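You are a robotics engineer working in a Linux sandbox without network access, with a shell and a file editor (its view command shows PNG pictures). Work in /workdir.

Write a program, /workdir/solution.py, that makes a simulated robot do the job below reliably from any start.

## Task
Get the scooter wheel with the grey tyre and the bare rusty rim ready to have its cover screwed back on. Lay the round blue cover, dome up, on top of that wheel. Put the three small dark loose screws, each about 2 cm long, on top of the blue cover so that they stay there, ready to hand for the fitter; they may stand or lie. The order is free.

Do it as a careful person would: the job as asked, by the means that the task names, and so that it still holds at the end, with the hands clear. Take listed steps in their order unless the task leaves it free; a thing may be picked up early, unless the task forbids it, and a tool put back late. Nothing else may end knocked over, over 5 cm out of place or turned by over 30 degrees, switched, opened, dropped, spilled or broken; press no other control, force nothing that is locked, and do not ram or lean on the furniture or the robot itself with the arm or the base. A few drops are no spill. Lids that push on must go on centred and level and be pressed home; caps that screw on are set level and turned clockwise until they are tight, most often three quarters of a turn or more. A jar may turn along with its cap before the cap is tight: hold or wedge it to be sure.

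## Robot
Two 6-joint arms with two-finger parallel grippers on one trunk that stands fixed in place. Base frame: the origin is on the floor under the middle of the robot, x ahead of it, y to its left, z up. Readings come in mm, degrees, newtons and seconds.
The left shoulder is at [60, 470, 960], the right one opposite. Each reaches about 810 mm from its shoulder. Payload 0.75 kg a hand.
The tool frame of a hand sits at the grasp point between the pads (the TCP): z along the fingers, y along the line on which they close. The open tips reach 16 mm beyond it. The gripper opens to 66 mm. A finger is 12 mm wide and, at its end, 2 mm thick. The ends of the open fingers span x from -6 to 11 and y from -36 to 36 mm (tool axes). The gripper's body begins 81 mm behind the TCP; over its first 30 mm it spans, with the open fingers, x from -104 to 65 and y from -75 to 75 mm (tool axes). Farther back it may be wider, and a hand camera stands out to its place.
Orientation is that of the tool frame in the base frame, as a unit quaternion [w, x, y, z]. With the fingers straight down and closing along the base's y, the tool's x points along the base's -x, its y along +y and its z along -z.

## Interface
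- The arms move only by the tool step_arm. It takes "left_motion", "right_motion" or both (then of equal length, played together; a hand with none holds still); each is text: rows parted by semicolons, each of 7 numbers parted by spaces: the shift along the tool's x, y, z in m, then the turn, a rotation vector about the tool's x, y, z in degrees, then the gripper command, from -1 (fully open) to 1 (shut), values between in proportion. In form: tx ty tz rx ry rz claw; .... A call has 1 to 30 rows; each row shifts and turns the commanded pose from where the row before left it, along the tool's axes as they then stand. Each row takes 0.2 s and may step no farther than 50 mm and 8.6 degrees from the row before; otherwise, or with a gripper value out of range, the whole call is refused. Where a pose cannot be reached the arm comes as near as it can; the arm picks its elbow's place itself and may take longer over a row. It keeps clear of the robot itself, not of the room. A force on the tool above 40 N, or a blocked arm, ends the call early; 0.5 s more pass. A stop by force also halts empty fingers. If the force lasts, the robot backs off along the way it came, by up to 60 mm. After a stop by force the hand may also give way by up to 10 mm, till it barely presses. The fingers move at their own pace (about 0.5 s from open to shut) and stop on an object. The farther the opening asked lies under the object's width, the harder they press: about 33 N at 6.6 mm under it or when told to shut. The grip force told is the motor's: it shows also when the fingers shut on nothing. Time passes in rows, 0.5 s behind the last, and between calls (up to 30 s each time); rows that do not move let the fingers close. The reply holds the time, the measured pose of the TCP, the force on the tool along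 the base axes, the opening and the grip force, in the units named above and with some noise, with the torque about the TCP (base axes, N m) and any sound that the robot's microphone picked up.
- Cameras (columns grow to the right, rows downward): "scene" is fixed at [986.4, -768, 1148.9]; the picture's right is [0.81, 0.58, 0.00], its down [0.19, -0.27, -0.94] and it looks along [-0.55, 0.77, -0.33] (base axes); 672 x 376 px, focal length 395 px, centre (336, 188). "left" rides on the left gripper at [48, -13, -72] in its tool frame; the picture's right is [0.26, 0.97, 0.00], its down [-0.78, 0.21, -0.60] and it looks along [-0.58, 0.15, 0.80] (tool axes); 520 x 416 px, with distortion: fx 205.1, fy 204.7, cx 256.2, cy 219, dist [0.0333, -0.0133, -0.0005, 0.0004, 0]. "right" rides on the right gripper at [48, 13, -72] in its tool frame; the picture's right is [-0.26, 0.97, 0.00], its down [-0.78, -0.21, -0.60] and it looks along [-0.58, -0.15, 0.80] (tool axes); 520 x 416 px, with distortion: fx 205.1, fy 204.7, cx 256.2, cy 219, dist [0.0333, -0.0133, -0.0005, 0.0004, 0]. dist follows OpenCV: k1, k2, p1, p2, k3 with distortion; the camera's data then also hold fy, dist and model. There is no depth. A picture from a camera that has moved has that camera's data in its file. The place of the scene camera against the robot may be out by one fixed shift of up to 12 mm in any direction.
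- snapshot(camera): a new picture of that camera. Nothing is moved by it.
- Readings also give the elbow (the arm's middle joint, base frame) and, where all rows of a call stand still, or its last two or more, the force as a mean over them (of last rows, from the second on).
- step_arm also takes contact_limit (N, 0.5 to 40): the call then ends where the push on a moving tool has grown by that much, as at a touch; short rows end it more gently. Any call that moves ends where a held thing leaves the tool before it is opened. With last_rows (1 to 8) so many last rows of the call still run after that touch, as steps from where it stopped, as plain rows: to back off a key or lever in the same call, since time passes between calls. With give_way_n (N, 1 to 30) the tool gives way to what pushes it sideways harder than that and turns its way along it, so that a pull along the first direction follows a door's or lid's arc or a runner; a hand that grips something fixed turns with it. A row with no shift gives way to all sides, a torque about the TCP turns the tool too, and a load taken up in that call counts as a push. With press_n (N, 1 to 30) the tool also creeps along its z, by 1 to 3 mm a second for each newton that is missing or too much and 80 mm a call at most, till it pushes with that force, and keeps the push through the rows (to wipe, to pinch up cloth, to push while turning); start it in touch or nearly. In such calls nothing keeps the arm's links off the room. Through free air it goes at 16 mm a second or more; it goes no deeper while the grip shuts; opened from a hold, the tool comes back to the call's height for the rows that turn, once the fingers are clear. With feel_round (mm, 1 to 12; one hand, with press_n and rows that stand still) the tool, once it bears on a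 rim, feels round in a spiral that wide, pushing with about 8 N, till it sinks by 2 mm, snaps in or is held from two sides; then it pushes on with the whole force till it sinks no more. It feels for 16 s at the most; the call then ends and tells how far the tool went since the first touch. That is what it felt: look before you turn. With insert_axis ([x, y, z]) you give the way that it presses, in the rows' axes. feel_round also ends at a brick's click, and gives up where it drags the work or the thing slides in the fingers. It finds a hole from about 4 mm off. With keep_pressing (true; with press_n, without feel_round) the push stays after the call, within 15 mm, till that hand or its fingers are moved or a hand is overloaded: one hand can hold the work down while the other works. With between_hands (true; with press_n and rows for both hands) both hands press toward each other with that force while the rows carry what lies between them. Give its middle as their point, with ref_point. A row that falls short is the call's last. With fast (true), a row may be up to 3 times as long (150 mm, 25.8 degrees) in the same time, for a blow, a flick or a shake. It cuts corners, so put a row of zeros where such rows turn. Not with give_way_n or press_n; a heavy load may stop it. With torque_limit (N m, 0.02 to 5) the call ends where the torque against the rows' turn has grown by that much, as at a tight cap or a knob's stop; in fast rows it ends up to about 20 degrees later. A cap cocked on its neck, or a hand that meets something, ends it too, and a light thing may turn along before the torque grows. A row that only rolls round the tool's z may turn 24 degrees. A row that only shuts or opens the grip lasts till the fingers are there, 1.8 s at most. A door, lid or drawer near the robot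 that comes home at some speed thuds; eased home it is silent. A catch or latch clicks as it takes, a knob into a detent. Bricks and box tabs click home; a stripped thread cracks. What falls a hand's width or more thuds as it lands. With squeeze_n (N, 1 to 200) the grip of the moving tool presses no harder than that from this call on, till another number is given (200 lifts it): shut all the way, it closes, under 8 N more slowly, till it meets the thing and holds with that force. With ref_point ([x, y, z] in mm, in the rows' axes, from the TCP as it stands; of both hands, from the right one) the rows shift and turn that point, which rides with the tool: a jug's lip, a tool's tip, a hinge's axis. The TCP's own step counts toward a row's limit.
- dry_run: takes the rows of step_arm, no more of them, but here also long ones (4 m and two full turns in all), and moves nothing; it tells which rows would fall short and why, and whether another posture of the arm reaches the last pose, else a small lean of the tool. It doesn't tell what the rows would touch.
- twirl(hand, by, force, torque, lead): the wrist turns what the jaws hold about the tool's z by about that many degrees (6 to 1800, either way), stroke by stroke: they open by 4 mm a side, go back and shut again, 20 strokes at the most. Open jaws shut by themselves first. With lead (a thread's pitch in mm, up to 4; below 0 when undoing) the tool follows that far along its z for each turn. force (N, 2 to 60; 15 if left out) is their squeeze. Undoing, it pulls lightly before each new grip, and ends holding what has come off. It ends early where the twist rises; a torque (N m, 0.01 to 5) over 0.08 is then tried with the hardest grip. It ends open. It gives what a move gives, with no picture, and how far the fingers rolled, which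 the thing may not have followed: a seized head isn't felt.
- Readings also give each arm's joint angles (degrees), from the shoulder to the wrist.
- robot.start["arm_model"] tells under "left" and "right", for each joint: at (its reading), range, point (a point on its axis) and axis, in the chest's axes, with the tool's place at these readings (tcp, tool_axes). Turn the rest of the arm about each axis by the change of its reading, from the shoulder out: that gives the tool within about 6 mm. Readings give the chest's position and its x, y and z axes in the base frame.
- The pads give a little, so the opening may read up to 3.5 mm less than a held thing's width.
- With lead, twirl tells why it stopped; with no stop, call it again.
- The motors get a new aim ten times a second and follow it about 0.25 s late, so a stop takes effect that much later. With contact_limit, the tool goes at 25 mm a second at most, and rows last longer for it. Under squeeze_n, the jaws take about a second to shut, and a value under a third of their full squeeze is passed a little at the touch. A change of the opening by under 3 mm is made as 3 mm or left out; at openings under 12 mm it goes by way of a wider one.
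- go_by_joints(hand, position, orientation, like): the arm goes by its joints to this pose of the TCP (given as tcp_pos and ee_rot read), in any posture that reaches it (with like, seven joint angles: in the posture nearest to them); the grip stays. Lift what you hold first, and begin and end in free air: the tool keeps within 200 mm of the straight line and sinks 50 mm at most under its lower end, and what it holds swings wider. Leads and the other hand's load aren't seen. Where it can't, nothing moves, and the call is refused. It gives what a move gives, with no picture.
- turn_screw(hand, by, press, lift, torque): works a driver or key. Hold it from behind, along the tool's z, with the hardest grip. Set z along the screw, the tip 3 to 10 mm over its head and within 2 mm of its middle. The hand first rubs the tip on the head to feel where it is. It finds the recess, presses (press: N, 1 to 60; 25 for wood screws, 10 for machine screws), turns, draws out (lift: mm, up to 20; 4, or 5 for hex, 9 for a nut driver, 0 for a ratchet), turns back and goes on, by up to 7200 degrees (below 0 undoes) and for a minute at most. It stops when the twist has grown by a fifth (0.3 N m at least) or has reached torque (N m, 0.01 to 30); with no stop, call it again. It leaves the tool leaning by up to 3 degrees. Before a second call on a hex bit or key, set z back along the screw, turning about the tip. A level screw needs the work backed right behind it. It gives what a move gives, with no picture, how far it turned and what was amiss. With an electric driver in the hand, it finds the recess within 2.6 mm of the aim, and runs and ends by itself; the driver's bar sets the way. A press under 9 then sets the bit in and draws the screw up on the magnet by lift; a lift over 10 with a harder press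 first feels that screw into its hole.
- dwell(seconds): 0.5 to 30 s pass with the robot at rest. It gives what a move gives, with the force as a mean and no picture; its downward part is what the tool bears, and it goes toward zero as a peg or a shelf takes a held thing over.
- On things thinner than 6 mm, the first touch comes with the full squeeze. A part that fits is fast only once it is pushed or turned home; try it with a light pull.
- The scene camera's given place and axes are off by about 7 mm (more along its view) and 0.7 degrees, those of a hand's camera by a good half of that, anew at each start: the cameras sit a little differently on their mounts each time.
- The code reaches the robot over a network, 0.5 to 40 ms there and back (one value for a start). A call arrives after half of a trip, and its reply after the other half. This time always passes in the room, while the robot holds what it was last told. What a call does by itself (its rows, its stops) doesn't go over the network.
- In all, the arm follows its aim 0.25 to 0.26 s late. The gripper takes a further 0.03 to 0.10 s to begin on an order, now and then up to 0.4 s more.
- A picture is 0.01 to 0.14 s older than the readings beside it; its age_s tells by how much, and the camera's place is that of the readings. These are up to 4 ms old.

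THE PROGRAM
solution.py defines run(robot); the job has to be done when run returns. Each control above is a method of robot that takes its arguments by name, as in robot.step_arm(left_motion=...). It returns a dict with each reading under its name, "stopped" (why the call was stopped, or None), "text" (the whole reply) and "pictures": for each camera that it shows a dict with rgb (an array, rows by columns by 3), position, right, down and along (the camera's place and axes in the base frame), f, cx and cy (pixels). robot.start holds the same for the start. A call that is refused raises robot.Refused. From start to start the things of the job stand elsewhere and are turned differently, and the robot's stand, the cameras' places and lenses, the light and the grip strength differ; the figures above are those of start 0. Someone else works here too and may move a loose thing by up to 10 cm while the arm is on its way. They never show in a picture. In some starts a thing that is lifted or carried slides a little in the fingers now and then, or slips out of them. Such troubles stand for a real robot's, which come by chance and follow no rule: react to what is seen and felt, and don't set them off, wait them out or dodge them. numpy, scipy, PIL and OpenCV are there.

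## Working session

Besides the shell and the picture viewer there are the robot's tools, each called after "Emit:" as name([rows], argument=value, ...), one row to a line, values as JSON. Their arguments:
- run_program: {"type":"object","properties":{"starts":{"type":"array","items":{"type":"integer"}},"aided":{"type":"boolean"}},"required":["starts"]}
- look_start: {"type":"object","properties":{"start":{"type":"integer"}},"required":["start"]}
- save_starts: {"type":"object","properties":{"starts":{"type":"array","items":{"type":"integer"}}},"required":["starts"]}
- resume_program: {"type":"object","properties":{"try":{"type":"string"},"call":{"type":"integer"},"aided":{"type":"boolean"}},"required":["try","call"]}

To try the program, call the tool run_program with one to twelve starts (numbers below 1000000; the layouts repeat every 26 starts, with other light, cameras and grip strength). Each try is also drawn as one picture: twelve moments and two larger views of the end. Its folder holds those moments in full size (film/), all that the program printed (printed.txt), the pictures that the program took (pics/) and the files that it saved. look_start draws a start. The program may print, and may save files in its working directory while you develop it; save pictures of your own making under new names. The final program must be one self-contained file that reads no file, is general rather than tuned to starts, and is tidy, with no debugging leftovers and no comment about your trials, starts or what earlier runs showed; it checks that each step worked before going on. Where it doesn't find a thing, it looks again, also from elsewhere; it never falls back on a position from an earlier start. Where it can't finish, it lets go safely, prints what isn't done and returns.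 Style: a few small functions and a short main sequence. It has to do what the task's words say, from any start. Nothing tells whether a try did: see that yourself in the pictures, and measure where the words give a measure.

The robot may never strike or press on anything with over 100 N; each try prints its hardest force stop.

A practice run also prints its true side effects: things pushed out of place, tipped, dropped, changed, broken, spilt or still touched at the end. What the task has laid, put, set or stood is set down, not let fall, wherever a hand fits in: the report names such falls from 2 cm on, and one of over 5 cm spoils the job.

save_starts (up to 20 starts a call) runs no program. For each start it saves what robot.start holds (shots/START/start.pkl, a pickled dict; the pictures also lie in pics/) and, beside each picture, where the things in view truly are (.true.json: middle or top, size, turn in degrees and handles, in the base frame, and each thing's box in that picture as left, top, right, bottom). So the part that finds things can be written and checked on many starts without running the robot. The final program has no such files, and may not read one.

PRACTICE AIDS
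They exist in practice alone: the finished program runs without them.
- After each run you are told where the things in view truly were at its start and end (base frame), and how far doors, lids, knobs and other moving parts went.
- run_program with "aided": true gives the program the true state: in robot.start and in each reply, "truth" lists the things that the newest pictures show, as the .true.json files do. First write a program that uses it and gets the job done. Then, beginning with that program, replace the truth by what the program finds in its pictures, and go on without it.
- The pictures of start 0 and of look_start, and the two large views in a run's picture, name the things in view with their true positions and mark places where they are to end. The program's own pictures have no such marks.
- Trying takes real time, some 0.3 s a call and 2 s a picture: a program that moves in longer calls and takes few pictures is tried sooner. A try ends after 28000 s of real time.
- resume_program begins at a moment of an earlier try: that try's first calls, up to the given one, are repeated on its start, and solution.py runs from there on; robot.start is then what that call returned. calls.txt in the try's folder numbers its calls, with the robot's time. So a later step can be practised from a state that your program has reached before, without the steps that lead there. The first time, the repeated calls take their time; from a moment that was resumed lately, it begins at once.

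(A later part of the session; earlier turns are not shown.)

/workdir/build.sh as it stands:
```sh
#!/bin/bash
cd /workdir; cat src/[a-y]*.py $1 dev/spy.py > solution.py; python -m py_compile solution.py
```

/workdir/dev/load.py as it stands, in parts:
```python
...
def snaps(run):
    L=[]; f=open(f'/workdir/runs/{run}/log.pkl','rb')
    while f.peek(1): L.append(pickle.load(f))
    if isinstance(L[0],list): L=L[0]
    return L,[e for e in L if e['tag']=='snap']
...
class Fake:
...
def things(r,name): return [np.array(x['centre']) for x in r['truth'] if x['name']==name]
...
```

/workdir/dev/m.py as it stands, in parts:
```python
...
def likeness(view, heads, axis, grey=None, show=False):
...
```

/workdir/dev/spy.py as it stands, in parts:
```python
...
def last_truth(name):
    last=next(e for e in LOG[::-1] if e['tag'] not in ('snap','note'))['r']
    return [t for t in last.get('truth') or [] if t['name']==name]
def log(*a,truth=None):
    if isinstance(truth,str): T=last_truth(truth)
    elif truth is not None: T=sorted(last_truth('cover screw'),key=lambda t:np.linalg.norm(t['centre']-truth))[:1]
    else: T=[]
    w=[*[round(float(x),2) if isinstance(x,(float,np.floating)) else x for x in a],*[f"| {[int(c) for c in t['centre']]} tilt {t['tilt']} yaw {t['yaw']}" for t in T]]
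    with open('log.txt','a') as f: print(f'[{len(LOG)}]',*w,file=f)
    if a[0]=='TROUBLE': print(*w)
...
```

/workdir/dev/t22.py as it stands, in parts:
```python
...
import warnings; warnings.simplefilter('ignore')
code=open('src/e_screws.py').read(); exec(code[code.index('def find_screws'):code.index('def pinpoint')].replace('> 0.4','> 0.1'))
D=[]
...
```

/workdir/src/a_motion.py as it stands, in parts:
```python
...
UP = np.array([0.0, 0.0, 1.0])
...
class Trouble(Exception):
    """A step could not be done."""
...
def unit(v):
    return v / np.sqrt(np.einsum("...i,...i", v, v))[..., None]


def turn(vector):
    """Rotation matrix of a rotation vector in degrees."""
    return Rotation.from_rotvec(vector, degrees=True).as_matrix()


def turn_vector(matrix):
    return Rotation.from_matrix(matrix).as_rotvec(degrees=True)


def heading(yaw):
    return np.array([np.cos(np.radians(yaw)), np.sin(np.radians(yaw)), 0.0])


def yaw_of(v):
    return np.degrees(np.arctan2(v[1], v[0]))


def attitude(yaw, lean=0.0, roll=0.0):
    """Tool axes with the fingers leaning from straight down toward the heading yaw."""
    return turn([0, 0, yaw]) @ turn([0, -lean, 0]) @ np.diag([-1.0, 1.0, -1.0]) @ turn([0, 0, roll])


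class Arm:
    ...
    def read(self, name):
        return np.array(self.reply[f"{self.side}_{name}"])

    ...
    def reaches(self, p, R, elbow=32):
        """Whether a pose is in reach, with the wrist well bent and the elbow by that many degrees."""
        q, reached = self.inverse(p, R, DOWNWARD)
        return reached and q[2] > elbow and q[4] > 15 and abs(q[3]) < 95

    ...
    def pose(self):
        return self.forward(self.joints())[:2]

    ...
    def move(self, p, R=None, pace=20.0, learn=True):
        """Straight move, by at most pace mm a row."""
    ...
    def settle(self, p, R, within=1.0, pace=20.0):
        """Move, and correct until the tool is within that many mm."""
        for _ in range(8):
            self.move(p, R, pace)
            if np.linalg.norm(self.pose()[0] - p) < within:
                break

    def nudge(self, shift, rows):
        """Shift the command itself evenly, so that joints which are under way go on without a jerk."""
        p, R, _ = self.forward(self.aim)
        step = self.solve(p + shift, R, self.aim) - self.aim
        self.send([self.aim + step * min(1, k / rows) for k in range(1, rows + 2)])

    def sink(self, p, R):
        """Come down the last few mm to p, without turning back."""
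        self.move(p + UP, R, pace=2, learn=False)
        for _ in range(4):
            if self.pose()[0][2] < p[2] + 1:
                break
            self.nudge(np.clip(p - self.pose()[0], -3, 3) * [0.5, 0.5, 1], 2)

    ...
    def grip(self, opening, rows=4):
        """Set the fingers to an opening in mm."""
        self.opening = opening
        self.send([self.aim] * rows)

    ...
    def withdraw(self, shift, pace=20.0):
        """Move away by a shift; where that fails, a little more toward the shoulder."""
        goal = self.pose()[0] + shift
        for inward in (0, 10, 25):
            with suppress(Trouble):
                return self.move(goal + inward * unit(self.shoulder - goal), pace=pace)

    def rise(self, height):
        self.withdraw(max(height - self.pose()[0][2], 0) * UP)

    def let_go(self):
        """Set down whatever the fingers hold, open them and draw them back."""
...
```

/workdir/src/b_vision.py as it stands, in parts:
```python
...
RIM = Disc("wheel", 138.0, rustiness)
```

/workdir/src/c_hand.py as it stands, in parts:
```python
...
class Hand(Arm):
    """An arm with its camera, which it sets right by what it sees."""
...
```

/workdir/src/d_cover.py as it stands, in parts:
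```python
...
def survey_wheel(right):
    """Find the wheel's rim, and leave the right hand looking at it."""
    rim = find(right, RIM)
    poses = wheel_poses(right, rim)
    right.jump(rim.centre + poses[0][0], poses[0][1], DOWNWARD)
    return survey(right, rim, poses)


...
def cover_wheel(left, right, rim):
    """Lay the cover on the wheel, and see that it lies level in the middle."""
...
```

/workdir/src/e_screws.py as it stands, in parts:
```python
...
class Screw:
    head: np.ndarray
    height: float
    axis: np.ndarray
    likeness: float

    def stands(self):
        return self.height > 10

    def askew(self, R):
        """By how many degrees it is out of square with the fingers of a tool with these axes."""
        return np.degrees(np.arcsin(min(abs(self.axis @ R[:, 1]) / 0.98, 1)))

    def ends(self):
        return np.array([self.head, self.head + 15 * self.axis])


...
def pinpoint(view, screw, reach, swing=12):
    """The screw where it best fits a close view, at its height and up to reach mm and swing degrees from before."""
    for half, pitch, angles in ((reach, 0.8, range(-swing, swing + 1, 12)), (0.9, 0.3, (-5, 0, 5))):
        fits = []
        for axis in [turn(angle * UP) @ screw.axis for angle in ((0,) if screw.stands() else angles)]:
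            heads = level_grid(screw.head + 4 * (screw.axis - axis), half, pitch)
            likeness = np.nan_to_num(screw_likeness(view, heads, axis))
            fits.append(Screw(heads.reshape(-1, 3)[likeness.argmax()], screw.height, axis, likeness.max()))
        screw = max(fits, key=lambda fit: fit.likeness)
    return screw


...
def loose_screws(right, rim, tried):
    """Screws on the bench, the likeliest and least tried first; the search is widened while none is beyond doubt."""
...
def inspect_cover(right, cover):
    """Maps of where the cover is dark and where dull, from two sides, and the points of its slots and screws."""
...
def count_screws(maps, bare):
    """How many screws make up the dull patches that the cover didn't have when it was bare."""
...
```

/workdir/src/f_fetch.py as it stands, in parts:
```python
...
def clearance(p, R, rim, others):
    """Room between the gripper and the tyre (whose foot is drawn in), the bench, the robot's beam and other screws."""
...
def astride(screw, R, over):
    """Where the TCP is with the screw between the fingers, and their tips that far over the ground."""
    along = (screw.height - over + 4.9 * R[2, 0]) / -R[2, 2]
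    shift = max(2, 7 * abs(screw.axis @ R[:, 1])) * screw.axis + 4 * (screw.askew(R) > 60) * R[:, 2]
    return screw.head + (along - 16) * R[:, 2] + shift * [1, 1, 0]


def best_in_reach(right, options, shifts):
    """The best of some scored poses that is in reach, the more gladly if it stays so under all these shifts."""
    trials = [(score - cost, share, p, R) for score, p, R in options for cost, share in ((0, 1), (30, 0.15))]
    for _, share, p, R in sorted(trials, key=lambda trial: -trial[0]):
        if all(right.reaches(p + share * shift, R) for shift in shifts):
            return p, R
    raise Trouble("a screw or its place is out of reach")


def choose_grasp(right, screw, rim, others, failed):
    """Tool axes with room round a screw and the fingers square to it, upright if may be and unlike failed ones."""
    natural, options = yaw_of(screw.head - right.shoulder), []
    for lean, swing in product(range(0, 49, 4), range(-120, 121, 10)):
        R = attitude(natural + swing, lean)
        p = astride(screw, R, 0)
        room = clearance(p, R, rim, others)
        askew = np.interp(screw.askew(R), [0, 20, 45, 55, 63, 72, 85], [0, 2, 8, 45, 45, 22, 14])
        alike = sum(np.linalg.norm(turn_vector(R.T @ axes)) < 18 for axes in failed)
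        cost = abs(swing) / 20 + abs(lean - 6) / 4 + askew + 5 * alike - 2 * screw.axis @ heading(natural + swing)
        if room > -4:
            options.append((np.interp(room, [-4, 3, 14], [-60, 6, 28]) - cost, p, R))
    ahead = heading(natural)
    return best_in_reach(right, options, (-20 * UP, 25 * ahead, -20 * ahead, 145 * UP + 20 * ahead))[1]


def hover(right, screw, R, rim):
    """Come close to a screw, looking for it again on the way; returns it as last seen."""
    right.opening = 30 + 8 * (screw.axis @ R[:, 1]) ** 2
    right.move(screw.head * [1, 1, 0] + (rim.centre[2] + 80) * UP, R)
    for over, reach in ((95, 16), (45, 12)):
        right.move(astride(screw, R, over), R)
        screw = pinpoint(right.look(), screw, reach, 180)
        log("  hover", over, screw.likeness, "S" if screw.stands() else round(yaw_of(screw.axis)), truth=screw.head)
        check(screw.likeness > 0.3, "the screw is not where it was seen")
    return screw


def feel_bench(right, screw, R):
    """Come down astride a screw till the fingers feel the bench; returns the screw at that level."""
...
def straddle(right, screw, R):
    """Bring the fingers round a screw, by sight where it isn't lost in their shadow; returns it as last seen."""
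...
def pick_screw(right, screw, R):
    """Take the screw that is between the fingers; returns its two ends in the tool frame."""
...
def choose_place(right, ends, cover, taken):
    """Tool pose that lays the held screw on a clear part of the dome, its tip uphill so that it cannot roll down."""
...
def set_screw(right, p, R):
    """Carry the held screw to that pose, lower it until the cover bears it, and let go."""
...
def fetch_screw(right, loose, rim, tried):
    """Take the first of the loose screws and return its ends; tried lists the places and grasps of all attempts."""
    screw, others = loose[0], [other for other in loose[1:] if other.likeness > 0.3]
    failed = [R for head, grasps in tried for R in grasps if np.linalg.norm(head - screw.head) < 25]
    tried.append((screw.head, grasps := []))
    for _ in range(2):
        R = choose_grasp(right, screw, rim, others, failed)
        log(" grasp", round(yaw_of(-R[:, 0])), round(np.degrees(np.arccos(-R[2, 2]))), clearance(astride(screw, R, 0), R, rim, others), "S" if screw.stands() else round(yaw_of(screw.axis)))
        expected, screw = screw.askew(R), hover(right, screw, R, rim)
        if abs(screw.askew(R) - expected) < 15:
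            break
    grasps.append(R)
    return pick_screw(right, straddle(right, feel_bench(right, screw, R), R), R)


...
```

```bash
cd /workdir; for s in 7 11; do echo == $s; sed -n '/story/,$p' runs/034_start$s/log.txt | cut -c1-170 | head -120; done
```

```text
== 7
[141] story placed 228
[161] loose [(64, 17, 2), (61, 17, 1)]
[161]  grasp 57 16 15.13 S
[164]   hover 95 0.82 S | [516, -233, 730] tilt 0 yaw 141.0
[166]   hover 45 0.03 S | [548, -196, 725] tilt 79 yaw -81.0
[166] harness trouble the screw is not where it was seen
[189] loose [(63, 17, 1)]
[189]  grasp 19 4 31.51 S
[192]   hover 95 0.81 S | [592, -287, 730] tilt 0 yaw 142.0
[194]   hover 45 0.8 S | [592, -287, 730] tilt 0 yaw 142.0
[203]   bench -2.84 | [592, -287, 730] tilt 0 yaw 142.0
[204]   align 0.67 [ 0.4  0.4 -8. ] [0. 0. 0.] | [592, -287, 730] tilt 0 yaw 142.0
[210]   align 0.67 [-0.9 -0.7 -0.8] [-0.4  0.   0. ] | [592, -287, 730] tilt 0 yaw 142.0
[211]   grip 10.2 0 | [592, -287, 730] tilt 2 yaw 142.0
[260] story placed 264
[260] story BEGIN
[286] loose [(19, 17, 12)]
[286] loose [(72, 6, 8), (55, 6, 6)]
[286]  grasp 28 12 12.37 30
[289]   hover 95 0.88 25 | [399, -205, 725] tilt 79 yaw 152.0
[291]   hover 45 0.9 25 | [399, -205, 725] tilt 79 yaw 152.0
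[299]   bench -0.63 | [399, -205, 725] tilt 79 yaw 152.0
[300]   align 0.72 [-1.2  0.1 -0.1] [0. 0. 0.] | [399, -205, 725] tilt 79 yaw 152.0
[301]   grip 10.6 3 | [400, -204, 725] tilt 79 yaw 155.0
[314]   down [-0.3  1.2 -1.6] 10.6 [489.   -1.4 840.7] 47 24 [ 1.  47.7 -0.2] | [496, 7, 831] tilt 91 yaw 134.0
[317]   left | [496, 7, 830] tilt 85 yaw 157.0
[324] on cover [157]
[324] on cover [191]
[344] loose []
[344] loose [(56, 6, 6), (19, 6, 6)]
[344]  grasp -62 4 36.12 -60
[347]   hover 95 0.82 -60 | [508, -328, 725] tilt 79 yaw 65.0
[349]   hover 45 0.58 -65 | [508, -328, 725] tilt 79 yaw 65.0
[359]   bench -2.26 | [508, -328, 725] tilt 79 yaw 65.0
[360]   align 0.5 [-1.1 -4.4 -0.2] [0. 0. 0.] | [508, -328, 725] tilt 79 yaw 65.0
[366]   align 0.5 [ 1.6 -3.5  0.2] [1.7 0.5 0. ] | [508, -328, 725] tilt 79 yaw 65.0
[371]   align 0.49 [-1.6 -1.6  0.8] [2.1 1.3 0. ] | [508, -328, 725] tilt 79 yaw 65.0
[372]   grip 10.6 3 | [510, -328, 725] tilt 79 yaw 63.0
[385]   down [ 0.4  2.9 -1. ] 10.6 [469.3  21.1 840.1] 17 32 [-25.5  47.   52.5] | [481, 29, 834] tilt 105 yaw 69.0
[388]   left | [484, 30, 830] tilt 84 yaw 136.0
[395] on cover [148 140]
[395] on cover [202 209]
[415] loose []
[415] loose []
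[433] loose []
[433] loose [(47, 6, 7), (17, 6, 54)]
[433]  grasp 110 40 9.95 -30
[436]   hover 95 0.58 -30 | [548, -196, 725] tilt 79 yaw -81.0
[438]   hover 45 0.64 -30 | [548, -196, 725] tilt 79 yaw -81.0
[446]   bench -0.09 | [548, -196, 725] tilt 79 yaw -81.0
[447]   align 0.59 [-5.8  1.9  4.2] [0. 0. 0.] | [548, -196, 725] tilt 79 yaw -81.0
[450]   align 0.44 [-3.9 -2.7  2.5] [-0.8  0.1  0. ] | [548, -196, 725] tilt 79 yaw -81.0
[454]   align 0.42 [ 0.4 -1.7 -1. ] [-0.7 -0.1  0. ] | [548, -196, 725] tilt 79 yaw -81.0
[455]   grip 10.6 62 | [550, -199, 727] tilt 76 yaw -114.0
[467]   down [0.1 1.1 0.2] 10.6 [532.6  62.2 839.3] 57 48 [ 23.7  21.9 -29.2] | [536, 66, 832] tilt 70 yaw -158.0
[470]   left | [537, 67, 830] tilt 83 yaw -178.0
[477] on cover [144 149 136]
[477] on cover [199 214 199]
[479] MB 204 cpu 85.17
== 11
[146] story placed 230
[166] loose [(58, 17, 9), (55, 17, 10)]
[166]  grasp 46 8 15.21 S
[169]   hover 95 0.76 S | [403, -296, 730] tilt 0 yaw -55.0
[171]   hover 45 0.77 S | [403, -296, 730] tilt 0 yaw -55.0
[179]   bench -1.06 | [403, -296, 730] tilt 0 yaw -55.0
[180]   align 0.52 [-1.7 -1.  -7.8] [0. 0. 0.] | [403, -296, 730] tilt 0 yaw -55.0
[184]   align 0.69 [ 0.2 -0.   0.2] [-0.1  0.2  0. ] | [403, -296, 730] tilt 0 yaw -55.0
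[185]   grip 10.7 0 | [403, -296, 730] tilt 1 yaw -55.0
[232] story placed 226
[252] loose [(20, 17, 8)]
[252] loose [(50, 6, 7), (22, 6, 5)]
[270] loose [(50, 6, 7), (22, 6, 5)]
[270] loose [(24, 6, 86), (19, 6, 132), (45, 6, 4), (28, 6, 5)]
[290] loose [(24, 6, 86), (19, 6, 132), (45, 6, 4), (28, 6, 5)]
[290] loose [(24, 6, 86), (19, 6, 132), (45, 6, 4), (28, 6, 5)]
[310] loose [(24, 6, 86), (19, 6, 132), (45, 6, 4), (28, 6, 5)]
[310] loose [(24, 6, 86), (19, 6, 132), (44, 6, 4), (26, 6, 5)]
[310] harness trouble a screw or its place is out of reach
[313] story BEGIN
[339] loose [(19, 17, 8)]
[339] loose [(48, 6, 8), (19, 6, 5)]
[339]  grasp 75 32 14.53 45
[342]   hover 95 0.64 40 | [518, -250, 725] tilt 79 yaw -51.0
[344]   hover 45 0.76 45 | [518, -250, 725] tilt 79 yaw -51.0
[352]   bench 0.12 | [518, -250, 725] tilt 79 yaw -51.0
[353]   align 0.71 [-5.   0.2  2.5] [0. 0. 0.] | [518, -250, 725] tilt 79 yaw -51.0
[357]   align 0.52 [-0.6  1.7  1.5] [ 0.8 -0.4  0. ] | [518, -250, 725] tilt 79 yaw -51.0
[358]   grip 9.9 35 | [521, -249, 726] tilt 80 yaw -40.0
[370]   down [ 1.3  0.1 -0.2] 9.6 [498.4 -44.9 846.7] 44 24 [ 0.5 46.4 -0.6] | [499, -40, 832] tilt 67 yaw -73.0
[373]   left | [500, -48, 830] tilt 85 yaw -83.0
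[380] on cover [129]
[380] on cover [166]
[400] loose []
[400] loose [(26, 6, 5)]
[418] loose [(26, 6, 5)]
[418] loose [(33, 6, 3), (24, 6, 14), (18, 6, 133)]
[438] loose [(33, 6, 3), (24, 6, 14), (18, 6, 133)]
[438] loose [(33, 6, 3), (24, 6, 14), (18, 6, 133)]
[458] loose [(33, 6, 3), (24, 6, 14), (18, 6, 133)]
[458] loose [(33, 6, 5), (24, 6, 14), (18, 6, 133)]
[458]  grasp 89 44 9.66 -45
[461]   hover 95 0.56 -117 | [480, -229, 725] tilt 79 yaw -14.0
[463]   hover 45 0.52 -117 | [480, -229, 725] tilt 79 yaw -14.0
[463] TROUBLE a screw or its place is out of reach
[472] on cover [123]
[472] on cover [163  34]
[492] loose []
[492] loose [(18, 6, 147), (23, 6, 5)]
[510] loose [(18, 6, 147), (23, 6, 5)]
[510] loose [(29, 6, 5), (21, 6, 14)]
[530] loose [(29, 6, 5), (21, 6, 14)]
[530] loose [(29, 6, 5), (21, 6, 14)]
[550] loose [(29, 6, 5), (21, 6, 14)]
[550] loose [(30, 6, 5), (21, 6, 14)]
[550]  grasp 89 44 9.66 -45
[553]   hover 95 0.41 -40 | [474, -241, 725] tilt 79 yaw -130.0
[555]   hover 45 0.57 -40 | [474, -241, 725] tilt 79 yaw -130.0
[563]   bench 0.75 | [474, -241, 725] tilt 79 yaw -130.0
[564]   align 0.47 [-5.5  1.1  4.7] [0. 0. 0.] | [474, -241, 725] tilt 79 yaw -130.0
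[569]   align 0.49 [-0.2 -0.1 -0. ] [ 0.2 -0.1  0. ] | [474, -241, 725] tilt 79 yaw -130.0
[570]   grip 4.2 51 | [474, -238, 728] tilt 56 yaw -150.0
[582]   down [-0.6  1.5 -0.3] 4.0 [538.4  10.1 841.5] 74 48 [ 50.   37.3 -70.1] | [532, 24, 834] tilt 52 yaw -137.0
[585]   left | [533, 25, 829] tilt 85 yaw 178.0
[592] on cover [138 130]
[592] on cover [152 207   9]
[612] loose []
[612] loose [(17, 6, 12)]
[630] loose [(17, 6, 12)]
[630] loose [(24, 6, 164), (33, 6, 12), (20, 6, 97), (19, 6, 147)]
[650] loose [(24, 6, 164), (33, 6, 12), (20, 6, 97), (19, 6, 147)]
[650] loose [(24, 6, 164), (33, 6, 12), (20, 6, 97), (19, 6, 147)]
[670] loose [(24, 6, 164), (33, 6, 12), (20, 6, 97), (19, 6, 147)]
[670] loose [(24, 6, 164), (33, 6, 12), (20, 6, 97), (19, 6, 147)]
[670] TROUBLE a screw or its place is out of reach
[679] on cover [139   9  61]
[679] on cover [153 202]
[699] loose []
[699] loose [(17, 6, 12)]
[717] loose [(17, 6, 12)]
[717] loose [(41, 6, 12), (22, 6, 140)]
[737] loose [(41, 6, 12), (22, 6, 140)]
[737] loose [(41, 6, 12), (22, 6, 140)]
[757] loose [(41, 6, 12), (22, 6, 140)]
[757] loose [(41, 6, 12), (22, 6, 140)]
[757] TROUBLE a screw or its place is out of reach
[766] on cover [142 110]
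[766] on cover [151 186]
[786] loose []
[786] loose []
[804] loose []
[804] loose [(23, 6, 125), (35, 6, 12), (20, 6, 174)]
[824] loose [(23, 6, 125), (35, 6, 12), (20, 6, 174)]
[824] loose [(23, 6, 125), (35, 6, 12), (20, 6, 174)]
[844] loose [(23, 6, 125), (35, 6, 12), (20, 6, 174)]
[844] loose [(23, 6, 125), (35, 6, 12), (20, 6, 174)]
[844] TROUBLE a screw or its place is out of reach
[853] on cover [141  59]
[853] on cover [157 203]
[873] loose []
[873] loose [(19, 6, 164), (17, 6, 12)]
[891] loose [(19, 6, 164), (17, 6, 12)]
[891] loose [(36, 6, 13), (17, 6, 137)]
[911] loose [(36, 6, 13), (17, 6, 137)]
[911] loose [(36, 6, 13), (17, 6, 137)]
[931] loose [(36, 6, 13), (17, 6, 137)]
[931] loose [(36, 6, 13), (17, 6, 137)]
[931] TROUBLE a screw or its place is out of reach
[940] on cover [136  45]
[940] on cover [158 202]
[960] loose []
[960] loose [(18, 6, 170)]
[978] loose [(18, 6, 170)]
[978] loose [(20, 6, 122), (18, 6, 170), (34, 6, 12)]
[998] loose [(20, 6, 122), (18, 6, 170), (34, 6, 12)]
[998] loose [(20, 6, 122), (18, 6, 170), (34, 6, 12)]
[1018] loose [(20, 6, 122), (18, 6, 170), (34, 6, 12)]
[1018] loose [(20, 6, 122), (18, 6, 170), (34, 6, 12)]
[1018] TROUBLE a screw or its place is out of reach
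[1027] on cover [133 117]
```

```bash
cd /workdir; cat dev/load.py; cat dev/t65.py; ls runs | sed 's/_.*//' | uniq -c | tr '\n' ' '; df -h /workdir | tail -1
```

```text
import glob,pickle,json,sys,time
exec(''.join(open(f).read() for f in sorted(glob.glob('/workdir/src/[a-y]*.py'))))
np.set_printoptions(precision=1,suppress=True,linewidth=200,sign=' ')
def snaps(run):
    L=[]; f=open(f'/workdir/runs/{run}/log.pkl','rb')
    while f.peek(1): L.append(pickle.load(f))
    if isinstance(L[0],list): L=L[0]
    return L,[e for e in L if e['tag']=='snap']
def grid_of(ims,cols):
    h=max(i.shape[0] for i in ims); w=max(i.shape[1] for i in ims)
    ims=[cv2.copyMakeBorder(i,0,h-i.shape[0],0,w-i.shape[1],0) for i in ims]
    while len(ims)%cols: ims.append(np.zeros_like(ims[0]))
    return np.vstack([np.hstack(ims[i:i+cols]) for i in range(0,len(ims),cols)])
def save(ims,cols,name='z'): cv2.imwrite(f'/workdir/dev/{name}.png',np.clip(np.nan_to_num(grid_of(ims,cols)),0,255).astype(np.uint8)[:,:,::-1])
def dots(im,uv,col=(255,0,0),sc=1):
    for u,v in np.atleast_2d(uv): cv2.circle(im,(int(round((u+.5)*sc-.5)),int(round((v+.5)*sc-.5))),1,col,-1)
class Fake:
    def __init__(s,L): s.start=L[0]['r']
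    def snapshot(s,camera): return dict(pictures={camera:s.pic})
def shot(H,e):
    H.robot.pic=e['pic']; H.reply=e['r']; return H.snapshot()
def things(r,name): return [np.array(x['centre']) for x in r['truth'] if x['name']==name]
def log(*a,**k): pass
def sweeps(run):
    """(hand, rim, views, true screws in the hand's frame) for each recorded sweep"""
    L,S=snaps(run); H=Hand(Fake(L),'right'); out=[]
    for i,e in enumerate(L):
        if e['tag']=='note' and e['what']=='sweep':
            H.lens,H.offset=e['lens'],e['offset']; j=next((j for j in range(i+1,len(L)) if L[j]['tag']=='note'),len(L))
            V=[H.cleared(shot(H,x)) for x in L[i:j] if x['tag']=='snap']; rim=e['a'][0]
            W=things(L[0]['r'],'scooter wheel')[0]; T={}
            for x in L[i:j+2]:
                for t in x.get('truth') or []:
                    if t['name']=='cover screw': T[tuple(t['centre'])]=t['tilt']
            out.append((H,rim,V,[(np.array(c)+rim-W-[0,0,41],t) for c,t in T.items()]))
    return out
def sweeps(run):
    L,S=snaps(run); out=[]; W=things(L[0]['r'],'scooter wheel')[0]
    for i,e in enumerate(L):
        if e['tag']=='note' and e['what']=='sweep':
            H=Hand(Fake(L),'right'); H.lens,H.offset=e['lens'],e['offset']; j=next((j for j in range(i+1,len(L)) if L[j]['tag']=='note'),len(L))
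            rim=replace(RIM,centre=e['a'][0],normal=UP); V=[H.cleared(shot(H,x)) for x in L[i:j] if x['tag']=='snap']; T={}
            for x in L[i:j+2]:
                for t in x.get('truth') or []:
                    if t['name']=='cover screw' and t['centre'][2]<800: T[tuple(t['centre'])]=t['tilt']
            out.append((H,rim,V,[(np.array(c)+rim.centre-W-[0,0,41],t) for c,t in T.items()]))
    return out
exec(open('dev/load.py').read())
L,S=snaps('033_start21'); H=Hand(Fake(L),'right')
for c,h,yaw in (((570,30),(705,-192),45),((570,30),(705,-192),135),((570,-70),(744,-257),0),((570,-70),(744,-257),90),((570,30),(700,-170),90),((570,30),(740,-260),110),((570,30),(680,-200),110),((570,30),(660,-190),20),((470,-70),(330,-260),0),((470,-70),(320,-300),80),((470,-70),(305,-330),40)):
    rim=replace(RIM,centre=np.array([*c,810.]),normal=UP); s=Screw(np.array([*h,726.]),6.0,unit(heading(yaw)-0.2*UP),1); t=time.time()
    try:
        R=choose_grasp(H,s,rim,[],[]); p=astride(s,R,0); r=f"{yaw_of(-R[:,0]):.0f} {np.degrees(np.arccos(-R[2,2])):.0f} room {clearance(p,R,rim,[]):.0f} askew {s.askew(R):.0f} elbow {H.inverse(p,R,DOWNWARD)[0][2]:.0f}"
    except Trouble as e: r=e
    print(c,h,yaw,'r',int(np.linalg.norm(np.subtract(c,h))),'d',int(np.linalg.norm(h-H.shoulder[:2])),r,round(time.time()-t,1))
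      3 010       8 011       3 012       3 013       6 014       8 015      12 016       6 017       8 018       4 019       8 020       8 021       4 022       3 023       9 024       9 025       9 026       9 027       1 028       3 029       4 030       5 031       5 032       3 033       4 034 /dev/vda        252G   14G   68G  17% /
```

```bash
cd /workdir; sed -n '100,215p' runs/034_start11/log.txt >/dev/null; sed -n '1,/story placed 226/p' runs/034_start11/log.txt | cut -c1-150 | tail -25; python - <<'EOF'
exec(open('/workdir/dev/load.py').read())
L,S=snaps('034_start11'); W=things(L[0]['r'],'scooter wheel')[0]
last=None
for i,e in enumerate(L):
    T=e.get('truth') or (e.get('r') or {}).get('truth') or []
    T=[(tuple(int(c) for c in t['centre']),int(np.linalg.norm((np.array(t['centre'])-W)[:2]))) for t in T if t['name']=='cover screw' and t['centre'][2]<733]
    if len(T)==3 and T!=last and i<480: print(i,T); last=T
EOF
```

```text
[31] gap 4.9 | [550, 290, 903] tilt 0 yaw -90.0
[32] lifted 4.9 | [549, 290, 938] tilt 1 yaw -90.0
[35] carried 5.5 0.73 | [538, -13, 920] tilt 5 yaw -71.0
[39] held [-0.3  3.  -0.1] 18.1 5.5 | [531, -23, 898] tilt 18 yaw -72.0
[42] held [-0.5  0.9 -2.2] 18.4 5.5 | [531, -26, 875] tilt 19 yaw -72.0
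[45] held [-0.6 -0.2 -0.7] 18.1 5.5 | [532, -26, 861] tilt 18 yaw -71.0
[56] laid [ 0.9  2.3 -3.2] 0.6 0.82 | [517, -18, 817] tilt 0 yaw -71.0
[76] loose [(62, 17, 9), (57, 17, 9), (53, 17, 10)]
[76]  grasp 15 4 19.81 S
[79]   hover 95 0.81 S | [542, -338, 730] tilt 0 yaw 113.0
[81]   hover 45 0.75 S | [542, -338, 730] tilt 0 yaw 113.0
[90]   bench -1.86 | [542, -338, 730] tilt 0 yaw 113.0
[91]   align 0.58 [ 2.5  0.9 -8.1] [0. 0. 0.] | [542, -338, 730] tilt 0 yaw 113.0
[97]   align 0.57 [ 0.1 -0.1 -1.4] [0.5 0.1 0. ] | [542, -338, 730] tilt 0 yaw 113.0
[98]   grip 9.1 0 | [542, -338, 730] tilt 0 yaw 115.0
[146] story placed 230
[166] loose [(58, 17, 9), (55, 17, 10)]
[166]  grasp 46 8 15.21 S
[169]   hover 95 0.76 S | [403, -296, 730] tilt 0 yaw -55.0
[171]   hover 45 0.77 S | [403, -296, 730] tilt 0 yaw -55.0
[179]   bench -1.06 | [403, -296, 730] tilt 0 yaw -55.0
[180]   align 0.52 [-1.7 -1.  -7.8] [0. 0. 0.] | [403, -296, 730] tilt 0 yaw -55.0
[184]   align 0.69 [ 0.2 -0.   0.2] [-0.1  0.2  0. ] | [403, -296, 730] tilt 0 yaw -55.0
[185]   grip 10.7 0 | [403, -296, 730] tilt 1 yaw -55.0
[232] story placed 226
0 [((469, -259, 730), 244), ((403, -296, 730), 299), ((542, -338, 730), 318)]
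104 [((469, -259, 730), 244), ((403, -296, 730), 299), ((549, -284, 730), 265)]
105 [((469, -259, 730), 244), ((403, -296, 730), 299), ((542, -292, 725), 272)]
122 [((469, -259, 730), 244), ((403, -296, 730), 299), ((539, -288, 725), 268)]
123 [((469, -259, 730), 244), ((403, -296, 730), 299), ((539, -286, 725), 266)]
124 [((469, -259, 730), 244), ((403, -296, 730), 299), ((538, -283, 725), 263)]
125 [((469, -259, 730), 244), ((403, -296, 730), 299), ((537, -281, 725), 261)]
131 [((469, -259, 730), 244), ((403, -296, 730), 299), ((530, -275, 725), 255)]
132 [((469, -259, 730), 244), ((403, -296, 730), 299), ((530, -273, 725), 253)]
133 [((469, -259, 730), 244), ((403, -296, 730), 299), ((529, -271, 725), 251)]
134 [((469, -259, 730), 244), ((403, -296, 730), 299), ((527, -267, 725), 247)]
138 [((469, -259, 730), 244), ((403, -296, 730), 299), ((523, -258, 725), 238)]
139 [((469, -259, 730), 244), ((403, -296, 730), 299), ((522, -256, 725), 236)]
140 [((469, -259, 730), 244), ((403, -296, 730), 299), ((522, -254, 725), 234)]
141 [((469, -259, 730), 244), ((403, -296, 730), 299), ((520, -251, 725), 231)]
143 [((469, -259, 730), 244), ((403, -296, 730), 299), ((519, -250, 725), 230)]
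144 [((469, -259, 730), 244), ((403, -296, 730), 299), ((518, -250, 725), 230)]
195 [((469, -259, 730), 244), ((477, -276, 730), 259), ((518, -250, 725), 230)]
196 [((469, -259, 730), 244), ((470, -274, 725), 258), ((518, -250, 725), 230)]
214 [((469, -259, 730), 244), ((470, -272, 725), 256), ((518, -250, 725), 230)]
215 [((469, -259, 730), 244), ((471, -270, 725), 254), ((518, -250, 725), 230)]
216 [((469, -259, 730), 244), ((471, -267, 725), 251), ((518, -250, 725), 230)]
217 [((469, -259, 730), 244), ((471, -268, 725), 252), ((518, -250, 725), 230)]
218 [((469, -259, 730), 244), ((470, -266, 725), 251), ((518, -250, 725), 230)]
219 [((469, -258, 730), 243), ((471, -264, 725), 248), ((518, -250, 725), 230)]
220 [((470, -256, 730), 241), ((471, -262, 725), 246), ((518, -250, 725), 230)]
221 [((471, -254, 730), 239), ((471, -260, 725), 244), ((518, -250, 725), 230)]
222 [((472, -252, 730), 236), ((472, -258, 725), 242), ((518, -250, 725), 230)]
223 [((472, -248, 730), 232), ((471, -254, 725), 239), ((518, -250, 725), 230)]
224 [((473, -247, 730), 231), ((472, -252, 725), 236), ((518, -250, 725), 230)]
225 [((475, -244, 730), 228), ((473, -250, 725), 234), ((518, -250, 725), 230)]
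226 [((476, -242, 730), 226), ((473, -248, 725), 232), ((518, -250, 725), 230)]
227 [((480, -229, 725), 212), ((475, -245, 725), 229), ((518, -250, 725), 230)]
228 [((480, -229, 725), 212), ((475, -244, 725), 228), ((518, -250, 725), 230)]
229 [((480, -229, 725), 212), ((474, -241, 725), 225), ((518, -250, 725), 230)]
357 [((480, -229, 725), 212), ((474, -241, 725), 225), ((521, -249, 726), 229)]
```

```bash
cd /workdir; cat > dev/t66.py <<'EOF'
exec(open('/workdir/dev/load.py').read())
import os
out=[];n=0
for d in sorted(glob.glob('/workdir/runs/0*')):
    run=os.path.basename(d)
    try: L,S=snaps(run); W=things(L[0]['r'],'scooter wheel')[0]
    except Exception as e: continue
    n+=1; first=things(L[0]['r'],'cover screw'); prev=[np.array(c) for c in first]; done=False
    for i,e in enumerate(L):
        r=e.get('r') or {}
        T=[t for t in (e.get('truth') or r.get('truth') or []) if t['name']=='cover screw']
        if 'right_tcp_pos' not in r: continue
        p=np.array(r['right_tcp_pos'])
        if r['right_finger_gap']<25 and p[2]<760: held=True
        for t in T:
            c=np.array(t['centre'])
            if c[2]<733 and min(np.linalg.norm(c-f) for f in first)>35 and np.linalg.norm(c-p)>40 and not done:
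                done=True; f=min(first,key=lambda f:abs(np.linalg.norm(c-f)-80))
                out.append((run,i,int(np.linalg.norm((c-W)[:2])),t['tilt'],int(np.linalg.norm(c[:2]-[60,-470])),(c-W)[:2].astype(int)))
print(n,len(out))
for o in sorted(out,key=lambda o:o[2]): print(*o)
EOF
python dev/t66.py
```

```text
134 52
016_start21 89 225 79 582 [   3 -225]
029_start34 32 228 79 479 [ -37 -225]
034_start16 216 230 79 543 [ -40 -227]
018_start30 86 233 79 524 [  18 -233]
021_start26 154 236 79 450 [ -99 -215]
015_start12 143 238 79 482 [  23 -237]
025_start114 141 238 79 562 [   9 -238]
021_start34 154 253 79 429 [ -86 -238]
034_start7 108 253 79 549 [  30 -252]
033_start21 212 259 79 702 [ 135 -222]
013_start9 133 264 79 320 [-143 -223]
033_start26 87 264 79 415 [-131 -230]
014_start9 84 267 79 423 [  -8 -267]
034_start2 107 267 79 449 [  19 -267]
016_start20 142 268 79 523 [  31 -267]
012_start4 84 271 79 384 [-145 -230]
034_start11 105 272 79 513 [  22 -272]
025_start116 89 274 79 355 [-117 -248]
013_start6 84 276 79 536 [ -23 -276]
016_start19 80 278 79 371 [-150 -235]
017_start2 201 305 79 443 [  23 -305]
024_start108 86 305 79 386 [-111 -285]
011_start10 41 310 79 480 [ -50 -306]
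026_start123 82 313 79 394 [ -66 -306]
030_start28 32 314 79 336 [ -88 -302]
025_start120 373 318 0 623 [  83 -307]
018_start33 82 321 79 443 [ -56 -317]
031_start106 32 343 78 336 [ -80 -334]
011_start6 51 344 79 407 [-149 -311]
016_start28 85 349 79 287 [-133 -323]
017_start12 113 353 79 471 [  51 -350]
030_start33 32 353 79 378 [-121 -332]
020_start37 83 359 79 337 [-145 -329]
033_start1004 151 362 79 637 [ 109 -346]
031_start34 32 366 79 356 [-119 -347]
024_start106 88 373 79 264 [-152 -341]
014_start2 156 380 79 347 [ -63 -375]
017_start9 192 399 79 429 [  19 -399]
017_start15 1072 430 79 424 [ -41 -429]
032_start28 60 460 79 375 [ -39 -459]
017_start4 31 465 79 472 [  12 -465]
032_start33 58 469 79 384 [ -77 -463]
032_start12 60 470 79 364 [ -46 -468]
032_start34 57 475 79 370 [ -90 -467]
029_start26 60 478 79 469 [ -47 -476]
031_start12 59 478 79 361 [ -49 -476]
031_start28 57 479 79 367 [ -51 -477]
030_start21 57 481 79 452 [ -58 -478]
029_start28 56 483 79 353 [ -65 -479]
031_start21 59 483 79 445 [ -65 -479]
032_start21 55 488 79 362 [-149 -465]
030_start34 59 500 79 406 [ -56 -497]
```

```bash
cd /workdir; cat > dev/t67.py <<'EOF'
exec(open('dev/load.py').read())
L,S=snaps('033_start21'); H=Hand(Fake(L),'right')
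rim=replace(RIM,centre=np.array([520,-20,810.]),normal=UP)
for a in (-100,-80):
  for r in (204,208,212,216,220):
    line=[]
    for rel in (0,30,60,90,120,150,180):
        ax=heading(a+rel); h=rim.centre+r*heading(a)-7*ax-84*UP
        s=Screw(h,6.0,unit(ax-0.2*UP),1)
        try:
            R=choose_grasp(H,s,rim,[],[]); p=astride(s,R,0); line.append(f"l{np.degrees(np.arccos(-R[2,2])):.0f} rm{clearance(p,R,rim,[]):.0f} as{s.askew(R):.0f}".ljust(15))
        except Trouble as e: line.append('-'.ljust(15))
    print(a,r,*line)
EOF
time python dev/t67.py
```

```text
-100 204 -               -               -               -               -               l44 rm-3 as30   l44 rm-1 as0   
-100 208 -               -               l44 rm-3 as59   -               -               l44 rm1 as30    l44 rm3 as1    
-100 212 l44 rm-3 as0    l44 rm-2 as30   l44 rm1 as60    l44 rm-1 as90   l44 rm2 as60    l44 rm5 as29    l44 rm7 as1    
-100 216 l44 rm1 as0     l44 rm3 as30    l48 rm2 as50    l44 rm3 as90    l40 rm1 as49    l44 rm9 as29    l44 rm11 as1   
-100 220 l44 rm5 as0     l44 rm7 as30    l44 rm5 as50    l44 rm7 as90    l40 rm5 as49    l40 rm12 as29   l40 rm13 as2   
-80 204 -               -               -               -               -               l44 rm-4 as26   l44 rm-2 as4   
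-80 208 -               -               -               -               l44 rm-2 as56   l44 rm0 as26    l44 rm1 as4    
-80 212 -               l44 rm-2 as33   l44 rm-1 as54   l44 rm-2 as87   l48 rm-1 as46   l44 rm4 as25    l44 rm5 as5    
-80 216 l44 rm-0 as4    l44 rm2 as34    l44 rm3 as54    l44 rm2 as86    l48 rm2 as45    l44 rm8 as25    l44 rm9 as5    
-80 220 l44 rm3 as4     l44 rm6 as34    l48 rm2 as74    l44 rm5 as86    l44 rm5 as45    l44 rm11 as25   l40 rm12 as4   
real	0m2.446s
user	0m2.495s
sys	0m0.093s
```

```bash
cd /workdir; rm -rf src_old5; cp -r src src_old5; python - <<'EOF'
import re
p='src/e_screws.py'; s=open(p).read()
s=s.replace("""    likeness: float

    def stands""","""    likeness: float
    hold: float = 2.0  # how far from its head it is to be taken

    def stands""")
s=s.replace("""            fits.append(Screw(heads.reshape(-1, 3)[likeness.argmax()], screw.height, axis, likeness.max()))
""","""            head = heads.reshape(-1, 3)[likeness.argmax()]
            fits.append(replace(screw, head=head, axis=axis, likeness=likeness.max()))
""")
open(p,'w').write(s)
p='src/f_fetch.py'; s=open(p).read()
s=s.replace("shift = max(2, 7 * abs","shift = max(screw.hold, 7 * abs")
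a=s.index('def best_in_reach'); b=s.index('def hover')
s=s[:a]+'''def best_in_reach(right, options, shifts):
    """The best option (score, place, axes, ...) in reach, the more gladly if it stays so under all these shifts."""
    trials = [(score - cost, share, *rest) for score, *rest in options for cost, share in ((0, 1), (30, 0.15))]
    for _, share, p, R, *rest in sorted(trials, key=lambda trial: -trial[0]):
        if all(right.reaches(p + share * shift, R) for shift in shifts):
            return p, R, *rest
    raise Trouble("a screw or its place is out of reach")


def choose_grasp(right, screw, rim, others, failed):
    """Tool axes with room round a screw, square to it, upright and unlike failed ones if may be, and the hold on it."""
    natural, options = yaw_of(screw.head - right.shoulder), []
    for lean, swing, hold in product(range(0, 49, 4), range(-120, 121, 10), (2,) if screw.stands() else (2, 10)):
        R = attitude(natural + swing, lean)
        p = astride(replace(screw, hold=hold), R, 0)
        room = clearance(p, R, rim, others)
        askew = np.interp(screw.askew(R), [0, 20, 45, 55, 63, 72, 85], [0, 2, 8, 45, 45, 22, 14])
        alike = sum(np.linalg.norm(turn_vector(R.T @ axes)) < 18 for axes in failed)
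        cost = abs(swing) / 20 + abs(lean - 6) / 4 + askew + 5 * alike - 2 * screw.axis @ heading(natural + swing)
        if room > -4 and (hold == 2 or screw.askew(R) < 45):
            options.append((np.interp(room, [-4, 3, 14], [-60, 6, 28]) - cost - 2 * hold, p, R, hold))
    ahead = heading(natural)
    return best_in_reach(right, options, (-20 * UP, 25 * ahead, -20 * ahead, 145 * UP + 20 * ahead))[1:]


'''+s[b:]
s=s.replace("""        R = choose_grasp(right, screw, rim, others, failed)
""","""        R, hold = choose_grasp(right, screw, rim, others, failed)
""")
s=s.replace('''"S" if screw.stands() else round(yaw_of(screw.axis)))
        expected, screw = screw.askew(R), hover(right, screw, R, rim)
        if abs(screw.askew(R) - expected) < 15:
''','''"S" if screw.stands() else round(yaw_of(screw.axis)), "hold", hold)
        expected, screw = screw.axis, hover(right, replace(screw, hold=hold), R, rim)
        if screw.axis @ expected > 0.96:
''')
open(p,'w').write(s)
p='dev/t67.py'; s=open(p).read()
s=s.replace("R=choose_grasp(H,s,rim,[],[]); p=","R,s.hold=choose_grasp(H,s,rim,[],[]); p=").replace("as{s.askew(R):.0f}\".ljust(15)","as{s.askew(R):.0f} h{s.hold}\".ljust(19)").replace("'-'.ljust(15)","'-'.ljust(19)").replace("(204,208,212,216,220)","(204,208,212,216,220,228,240)")
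open(p,'w').write(s)
EOF
time python dev/t67.py; grep -n "Screw(" src/*.py
```

```text
-100 204 l44 rm-4 as1 h10    l44 rm-4 as29 h10   -                   -                   -                   l44 rm-3 as30 h2    l44 rm-1 as0 h2    
-100 208 l44 rm1 as1 h10     l44 rm0 as29 h10    l44 rm-3 as59 h2    -                   -                   l44 rm1 as30 h2     l44 rm3 as1 h2     
-100 212 l44 rm5 as0 h10     l44 rm4 as30 h10    l44 rm1 as60 h2     l44 rm-1 as90 h2    l44 rm2 as60 h2     l44 rm5 as29 h2     l44 rm7 as1 h2     
-100 216 l44 rm9 as0 h10     l44 rm3 as30 h2     l48 rm2 as50 h2     l44 rm3 as90 h2     l40 rm1 as49 h2     l44 rm9 as29 h2     l44 rm11 as1 h2    
-100 220 l44 rm5 as0 h2      l44 rm7 as30 h2     l48 rm5 as40 h10    l44 rm7 as90 h2     l40 rm5 as49 h2     l40 rm12 as29 h2    l40 rm13 as2 h2    
-100 228 l40 rm11 as1 h2     l40 rm14 as31 h2    l44 rm8 as41 h2     l40 rm14 as90 h2    l32 rm6 as38 h2     l32 rm14 as18 h2    l20 rm14 as2 h2    
-100 240 l16 rm15 as2 h2     l20 rm14 as22 h2    l24 rm14 as42 h2    l16 rm15 as89 h2    l24 rm15 as37 h2    l20 rm16 as7 h2     l16 rm15 as4 h2    
-80 204 -                   -                   -                   -                   -                   l44 rm-4 as26 h2    l44 rm-2 as4 h2    
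-80 208 l44 rm-0 as3 h10    l44 rm-1 as33 h10   -                   -                   l44 rm-2 as56 h2    l44 rm0 as26 h2     l44 rm1 as4 h2     
-80 212 l44 rm4 as3 h10     l44 rm3 as33 h10    l44 rm-1 as54 h2    l44 rm-2 as87 h2    l48 rm-1 as46 h2    l44 rm4 as25 h2     l44 rm5 as5 h2     
-80 216 l44 rm7 as4 h10     l44 rm7 as34 h10    l44 rm3 as54 h2     l44 rm2 as86 h2     l48 rm2 as45 h2     l44 rm8 as25 h2     l44 rm9 as5 h2     
-80 220 l44 rm3 as4 h2      l44 rm6 as34 h2     l48 rm2 as74 h2     l44 rm5 as86 h2     l44 rm5 as45 h2     l44 rm11 as25 h2    l40 rm12 as4 h2    
-80 228 l44 rm11 as5 h2     l40 rm12 as35 h2    l32 rm7 as45 h2     l40 rm12 as86 h2    l40 rm11 as44 h2    l28 rm14 as24 h2    l20 rm14 as4 h2    
-80 240 l16 rm14 as4 h2     l16 rm15 as26 h2    l20 rm14 as46 h2    l16 rm15 as87 h2    l40 rm15 as23 h2    l16 rm15 as13 h2    l16 rm15 as2 h2    
src/e_screws.py:97:        screws.append(Screw(bench[at] + height * UP, height, axis, best[at]))
real	0m6.013s
user	0m6.030s
sys	0m0.067s
```

```bash
cd /workdir; cat > dev/x_shank.py <<'EOF'


def experiment(robot):
    left, right = Hand(robot, "left"), Hand(robot, "right")
    rim = survey_wheel(right); W = things(robot.start, "scooter wheel")[0]
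    cover = cover_wheel(left, right, rim); bare, taken = inspect_cover(right, cover)
    rng = np.random.default_rng(int(abs(rim.centre[0]) * 1000) % 9999)
    def mine(c): return np.r_[(np.array(c) - W + rim.centre)[:2], rim.centre[2] - 84]
    def true_near(p):
        t = min(last_truth("cover screw"), key=lambda t: np.linalg.norm(mine(t["centre"]) - p), default=None)
        return (mine(t["centre"]), t) if t and np.linalg.norm(mine(t["centre"]) - p) < 90 else (p, None)
    def radius(p): return round(np.linalg.norm((p - rim.centre)[:2]))
    def topple(s):
        inward = heading(yaw_of(rim.centre - s.head)); R = attitude(yaw_of(inward), 24)
        s = hover(right, s, R, rim); b = replace(s, head=s.head - 22 * inward); right.opening = 0
        right.move(astride(b, R, 45), R); right.settle(astride(b, R, 18), R, pace=6); right.sink(astride(b, R, 12), R)
        for _ in range(12):
            right.nudge(3 * inward, 2)
            t = true_near(s.head)[1]
            if t and t["tilt"] > 60: break
        right.withdraw(-50 * R[:, 2], pace=8); right.rise(rim.centre[2] + 80)
    def tuck(s, goal):
        R = attitude(yaw_of(-s.axis), 44); s = hover(right, replace(s, hold=10), R, rim)
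        pick_screw(right, straddle(right, feel_bench(right, s, R), R), R)
        p, R = right.pose(); c, t = true_near(p + 14 * R[:, 2]); a = np.clip(yaw_of(c - rim.centre) + rng.uniform(-8, 8), -115, -82)
        Q = turn((a + 180 + rng.uniform(-25, 25) - yaw_of(R[:, 2])) * UP); tip = p + 14 * R[:, 2]
        at = lambda r: rim.centre * [1, 1, 0] + r * heading(a) + (tip[2] - 14) * UP - 14 * Q @ R[:, 2]
        right.move(at(max(radius(tip), 240)) + 16 * UP, Q @ R, pace=6); right.move(at(goal + 25) + 6 * UP, Q @ R, pace=6); right.settle(at(goal + 12), Q @ R, 2, pace=5)
        for _ in range(10):
            c, t = true_near(right.pose()[0] + 14 * right.pose()[1][:, 2])
            if radius(c) <= goal or abs(right.read('contact_force')).max() > 27: break
            right.nudge(-2.5 * heading(a), 2)
        right.grip(16); right.withdraw(-40 * R[:, 2], pace=8); right.rise(rim.centre[2] + 80)
    story, tried = [], []
    for cycle in range(13):
        try:
            loose = loose_screws(right, rim, tried)
            if not loose or loose[0].likeness < 0.25: story.append("none"); break
            s = min([s for s in loose if s.likeness > 0.28] or loose[:1], key=lambda s: (s.stands(), radius(s.head)))
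            r = radius(true_near(s.head)[0]); rel = np.degrees(np.arccos(s.axis @ heading(yaw_of(s.head - rim.centre))))
            if s.stands() and r > 232: story.append("top"); topple(s); continue
            if r > 222 and rel < 50 and not s.stands(): story.append("tuck"); tuck(s, rng.uniform(207, 216)); continue
            story.append(f"r{r}/{radius(s.head)} rel{rel:.0f} L{s.likeness:.2f}")
            ends = fetch_screw(right, [s], rim, tried); story[-1] += f" GOT {right.read('finger_gap')}"
            set_screw(right, *choose_place(right, ends, cover, taken)); right.rise(rim.centre[2] + 80); maps, taken = inspect_cover(right, cover)
            story[-1] += f" n{count_screws(maps, bare)}"
            if count_screws(maps, bare) == 3: break
        except Trouble as t:
            story[-1] += " " + str(t)[:45]; right.let_go(); right.rise(rim.centre[2] + 80)
        log("story", story[-1])
    log("TROUBLE", " | ".join(story))
EOF
./build.sh dev/x_shank.py
```

```text
(no output)
```

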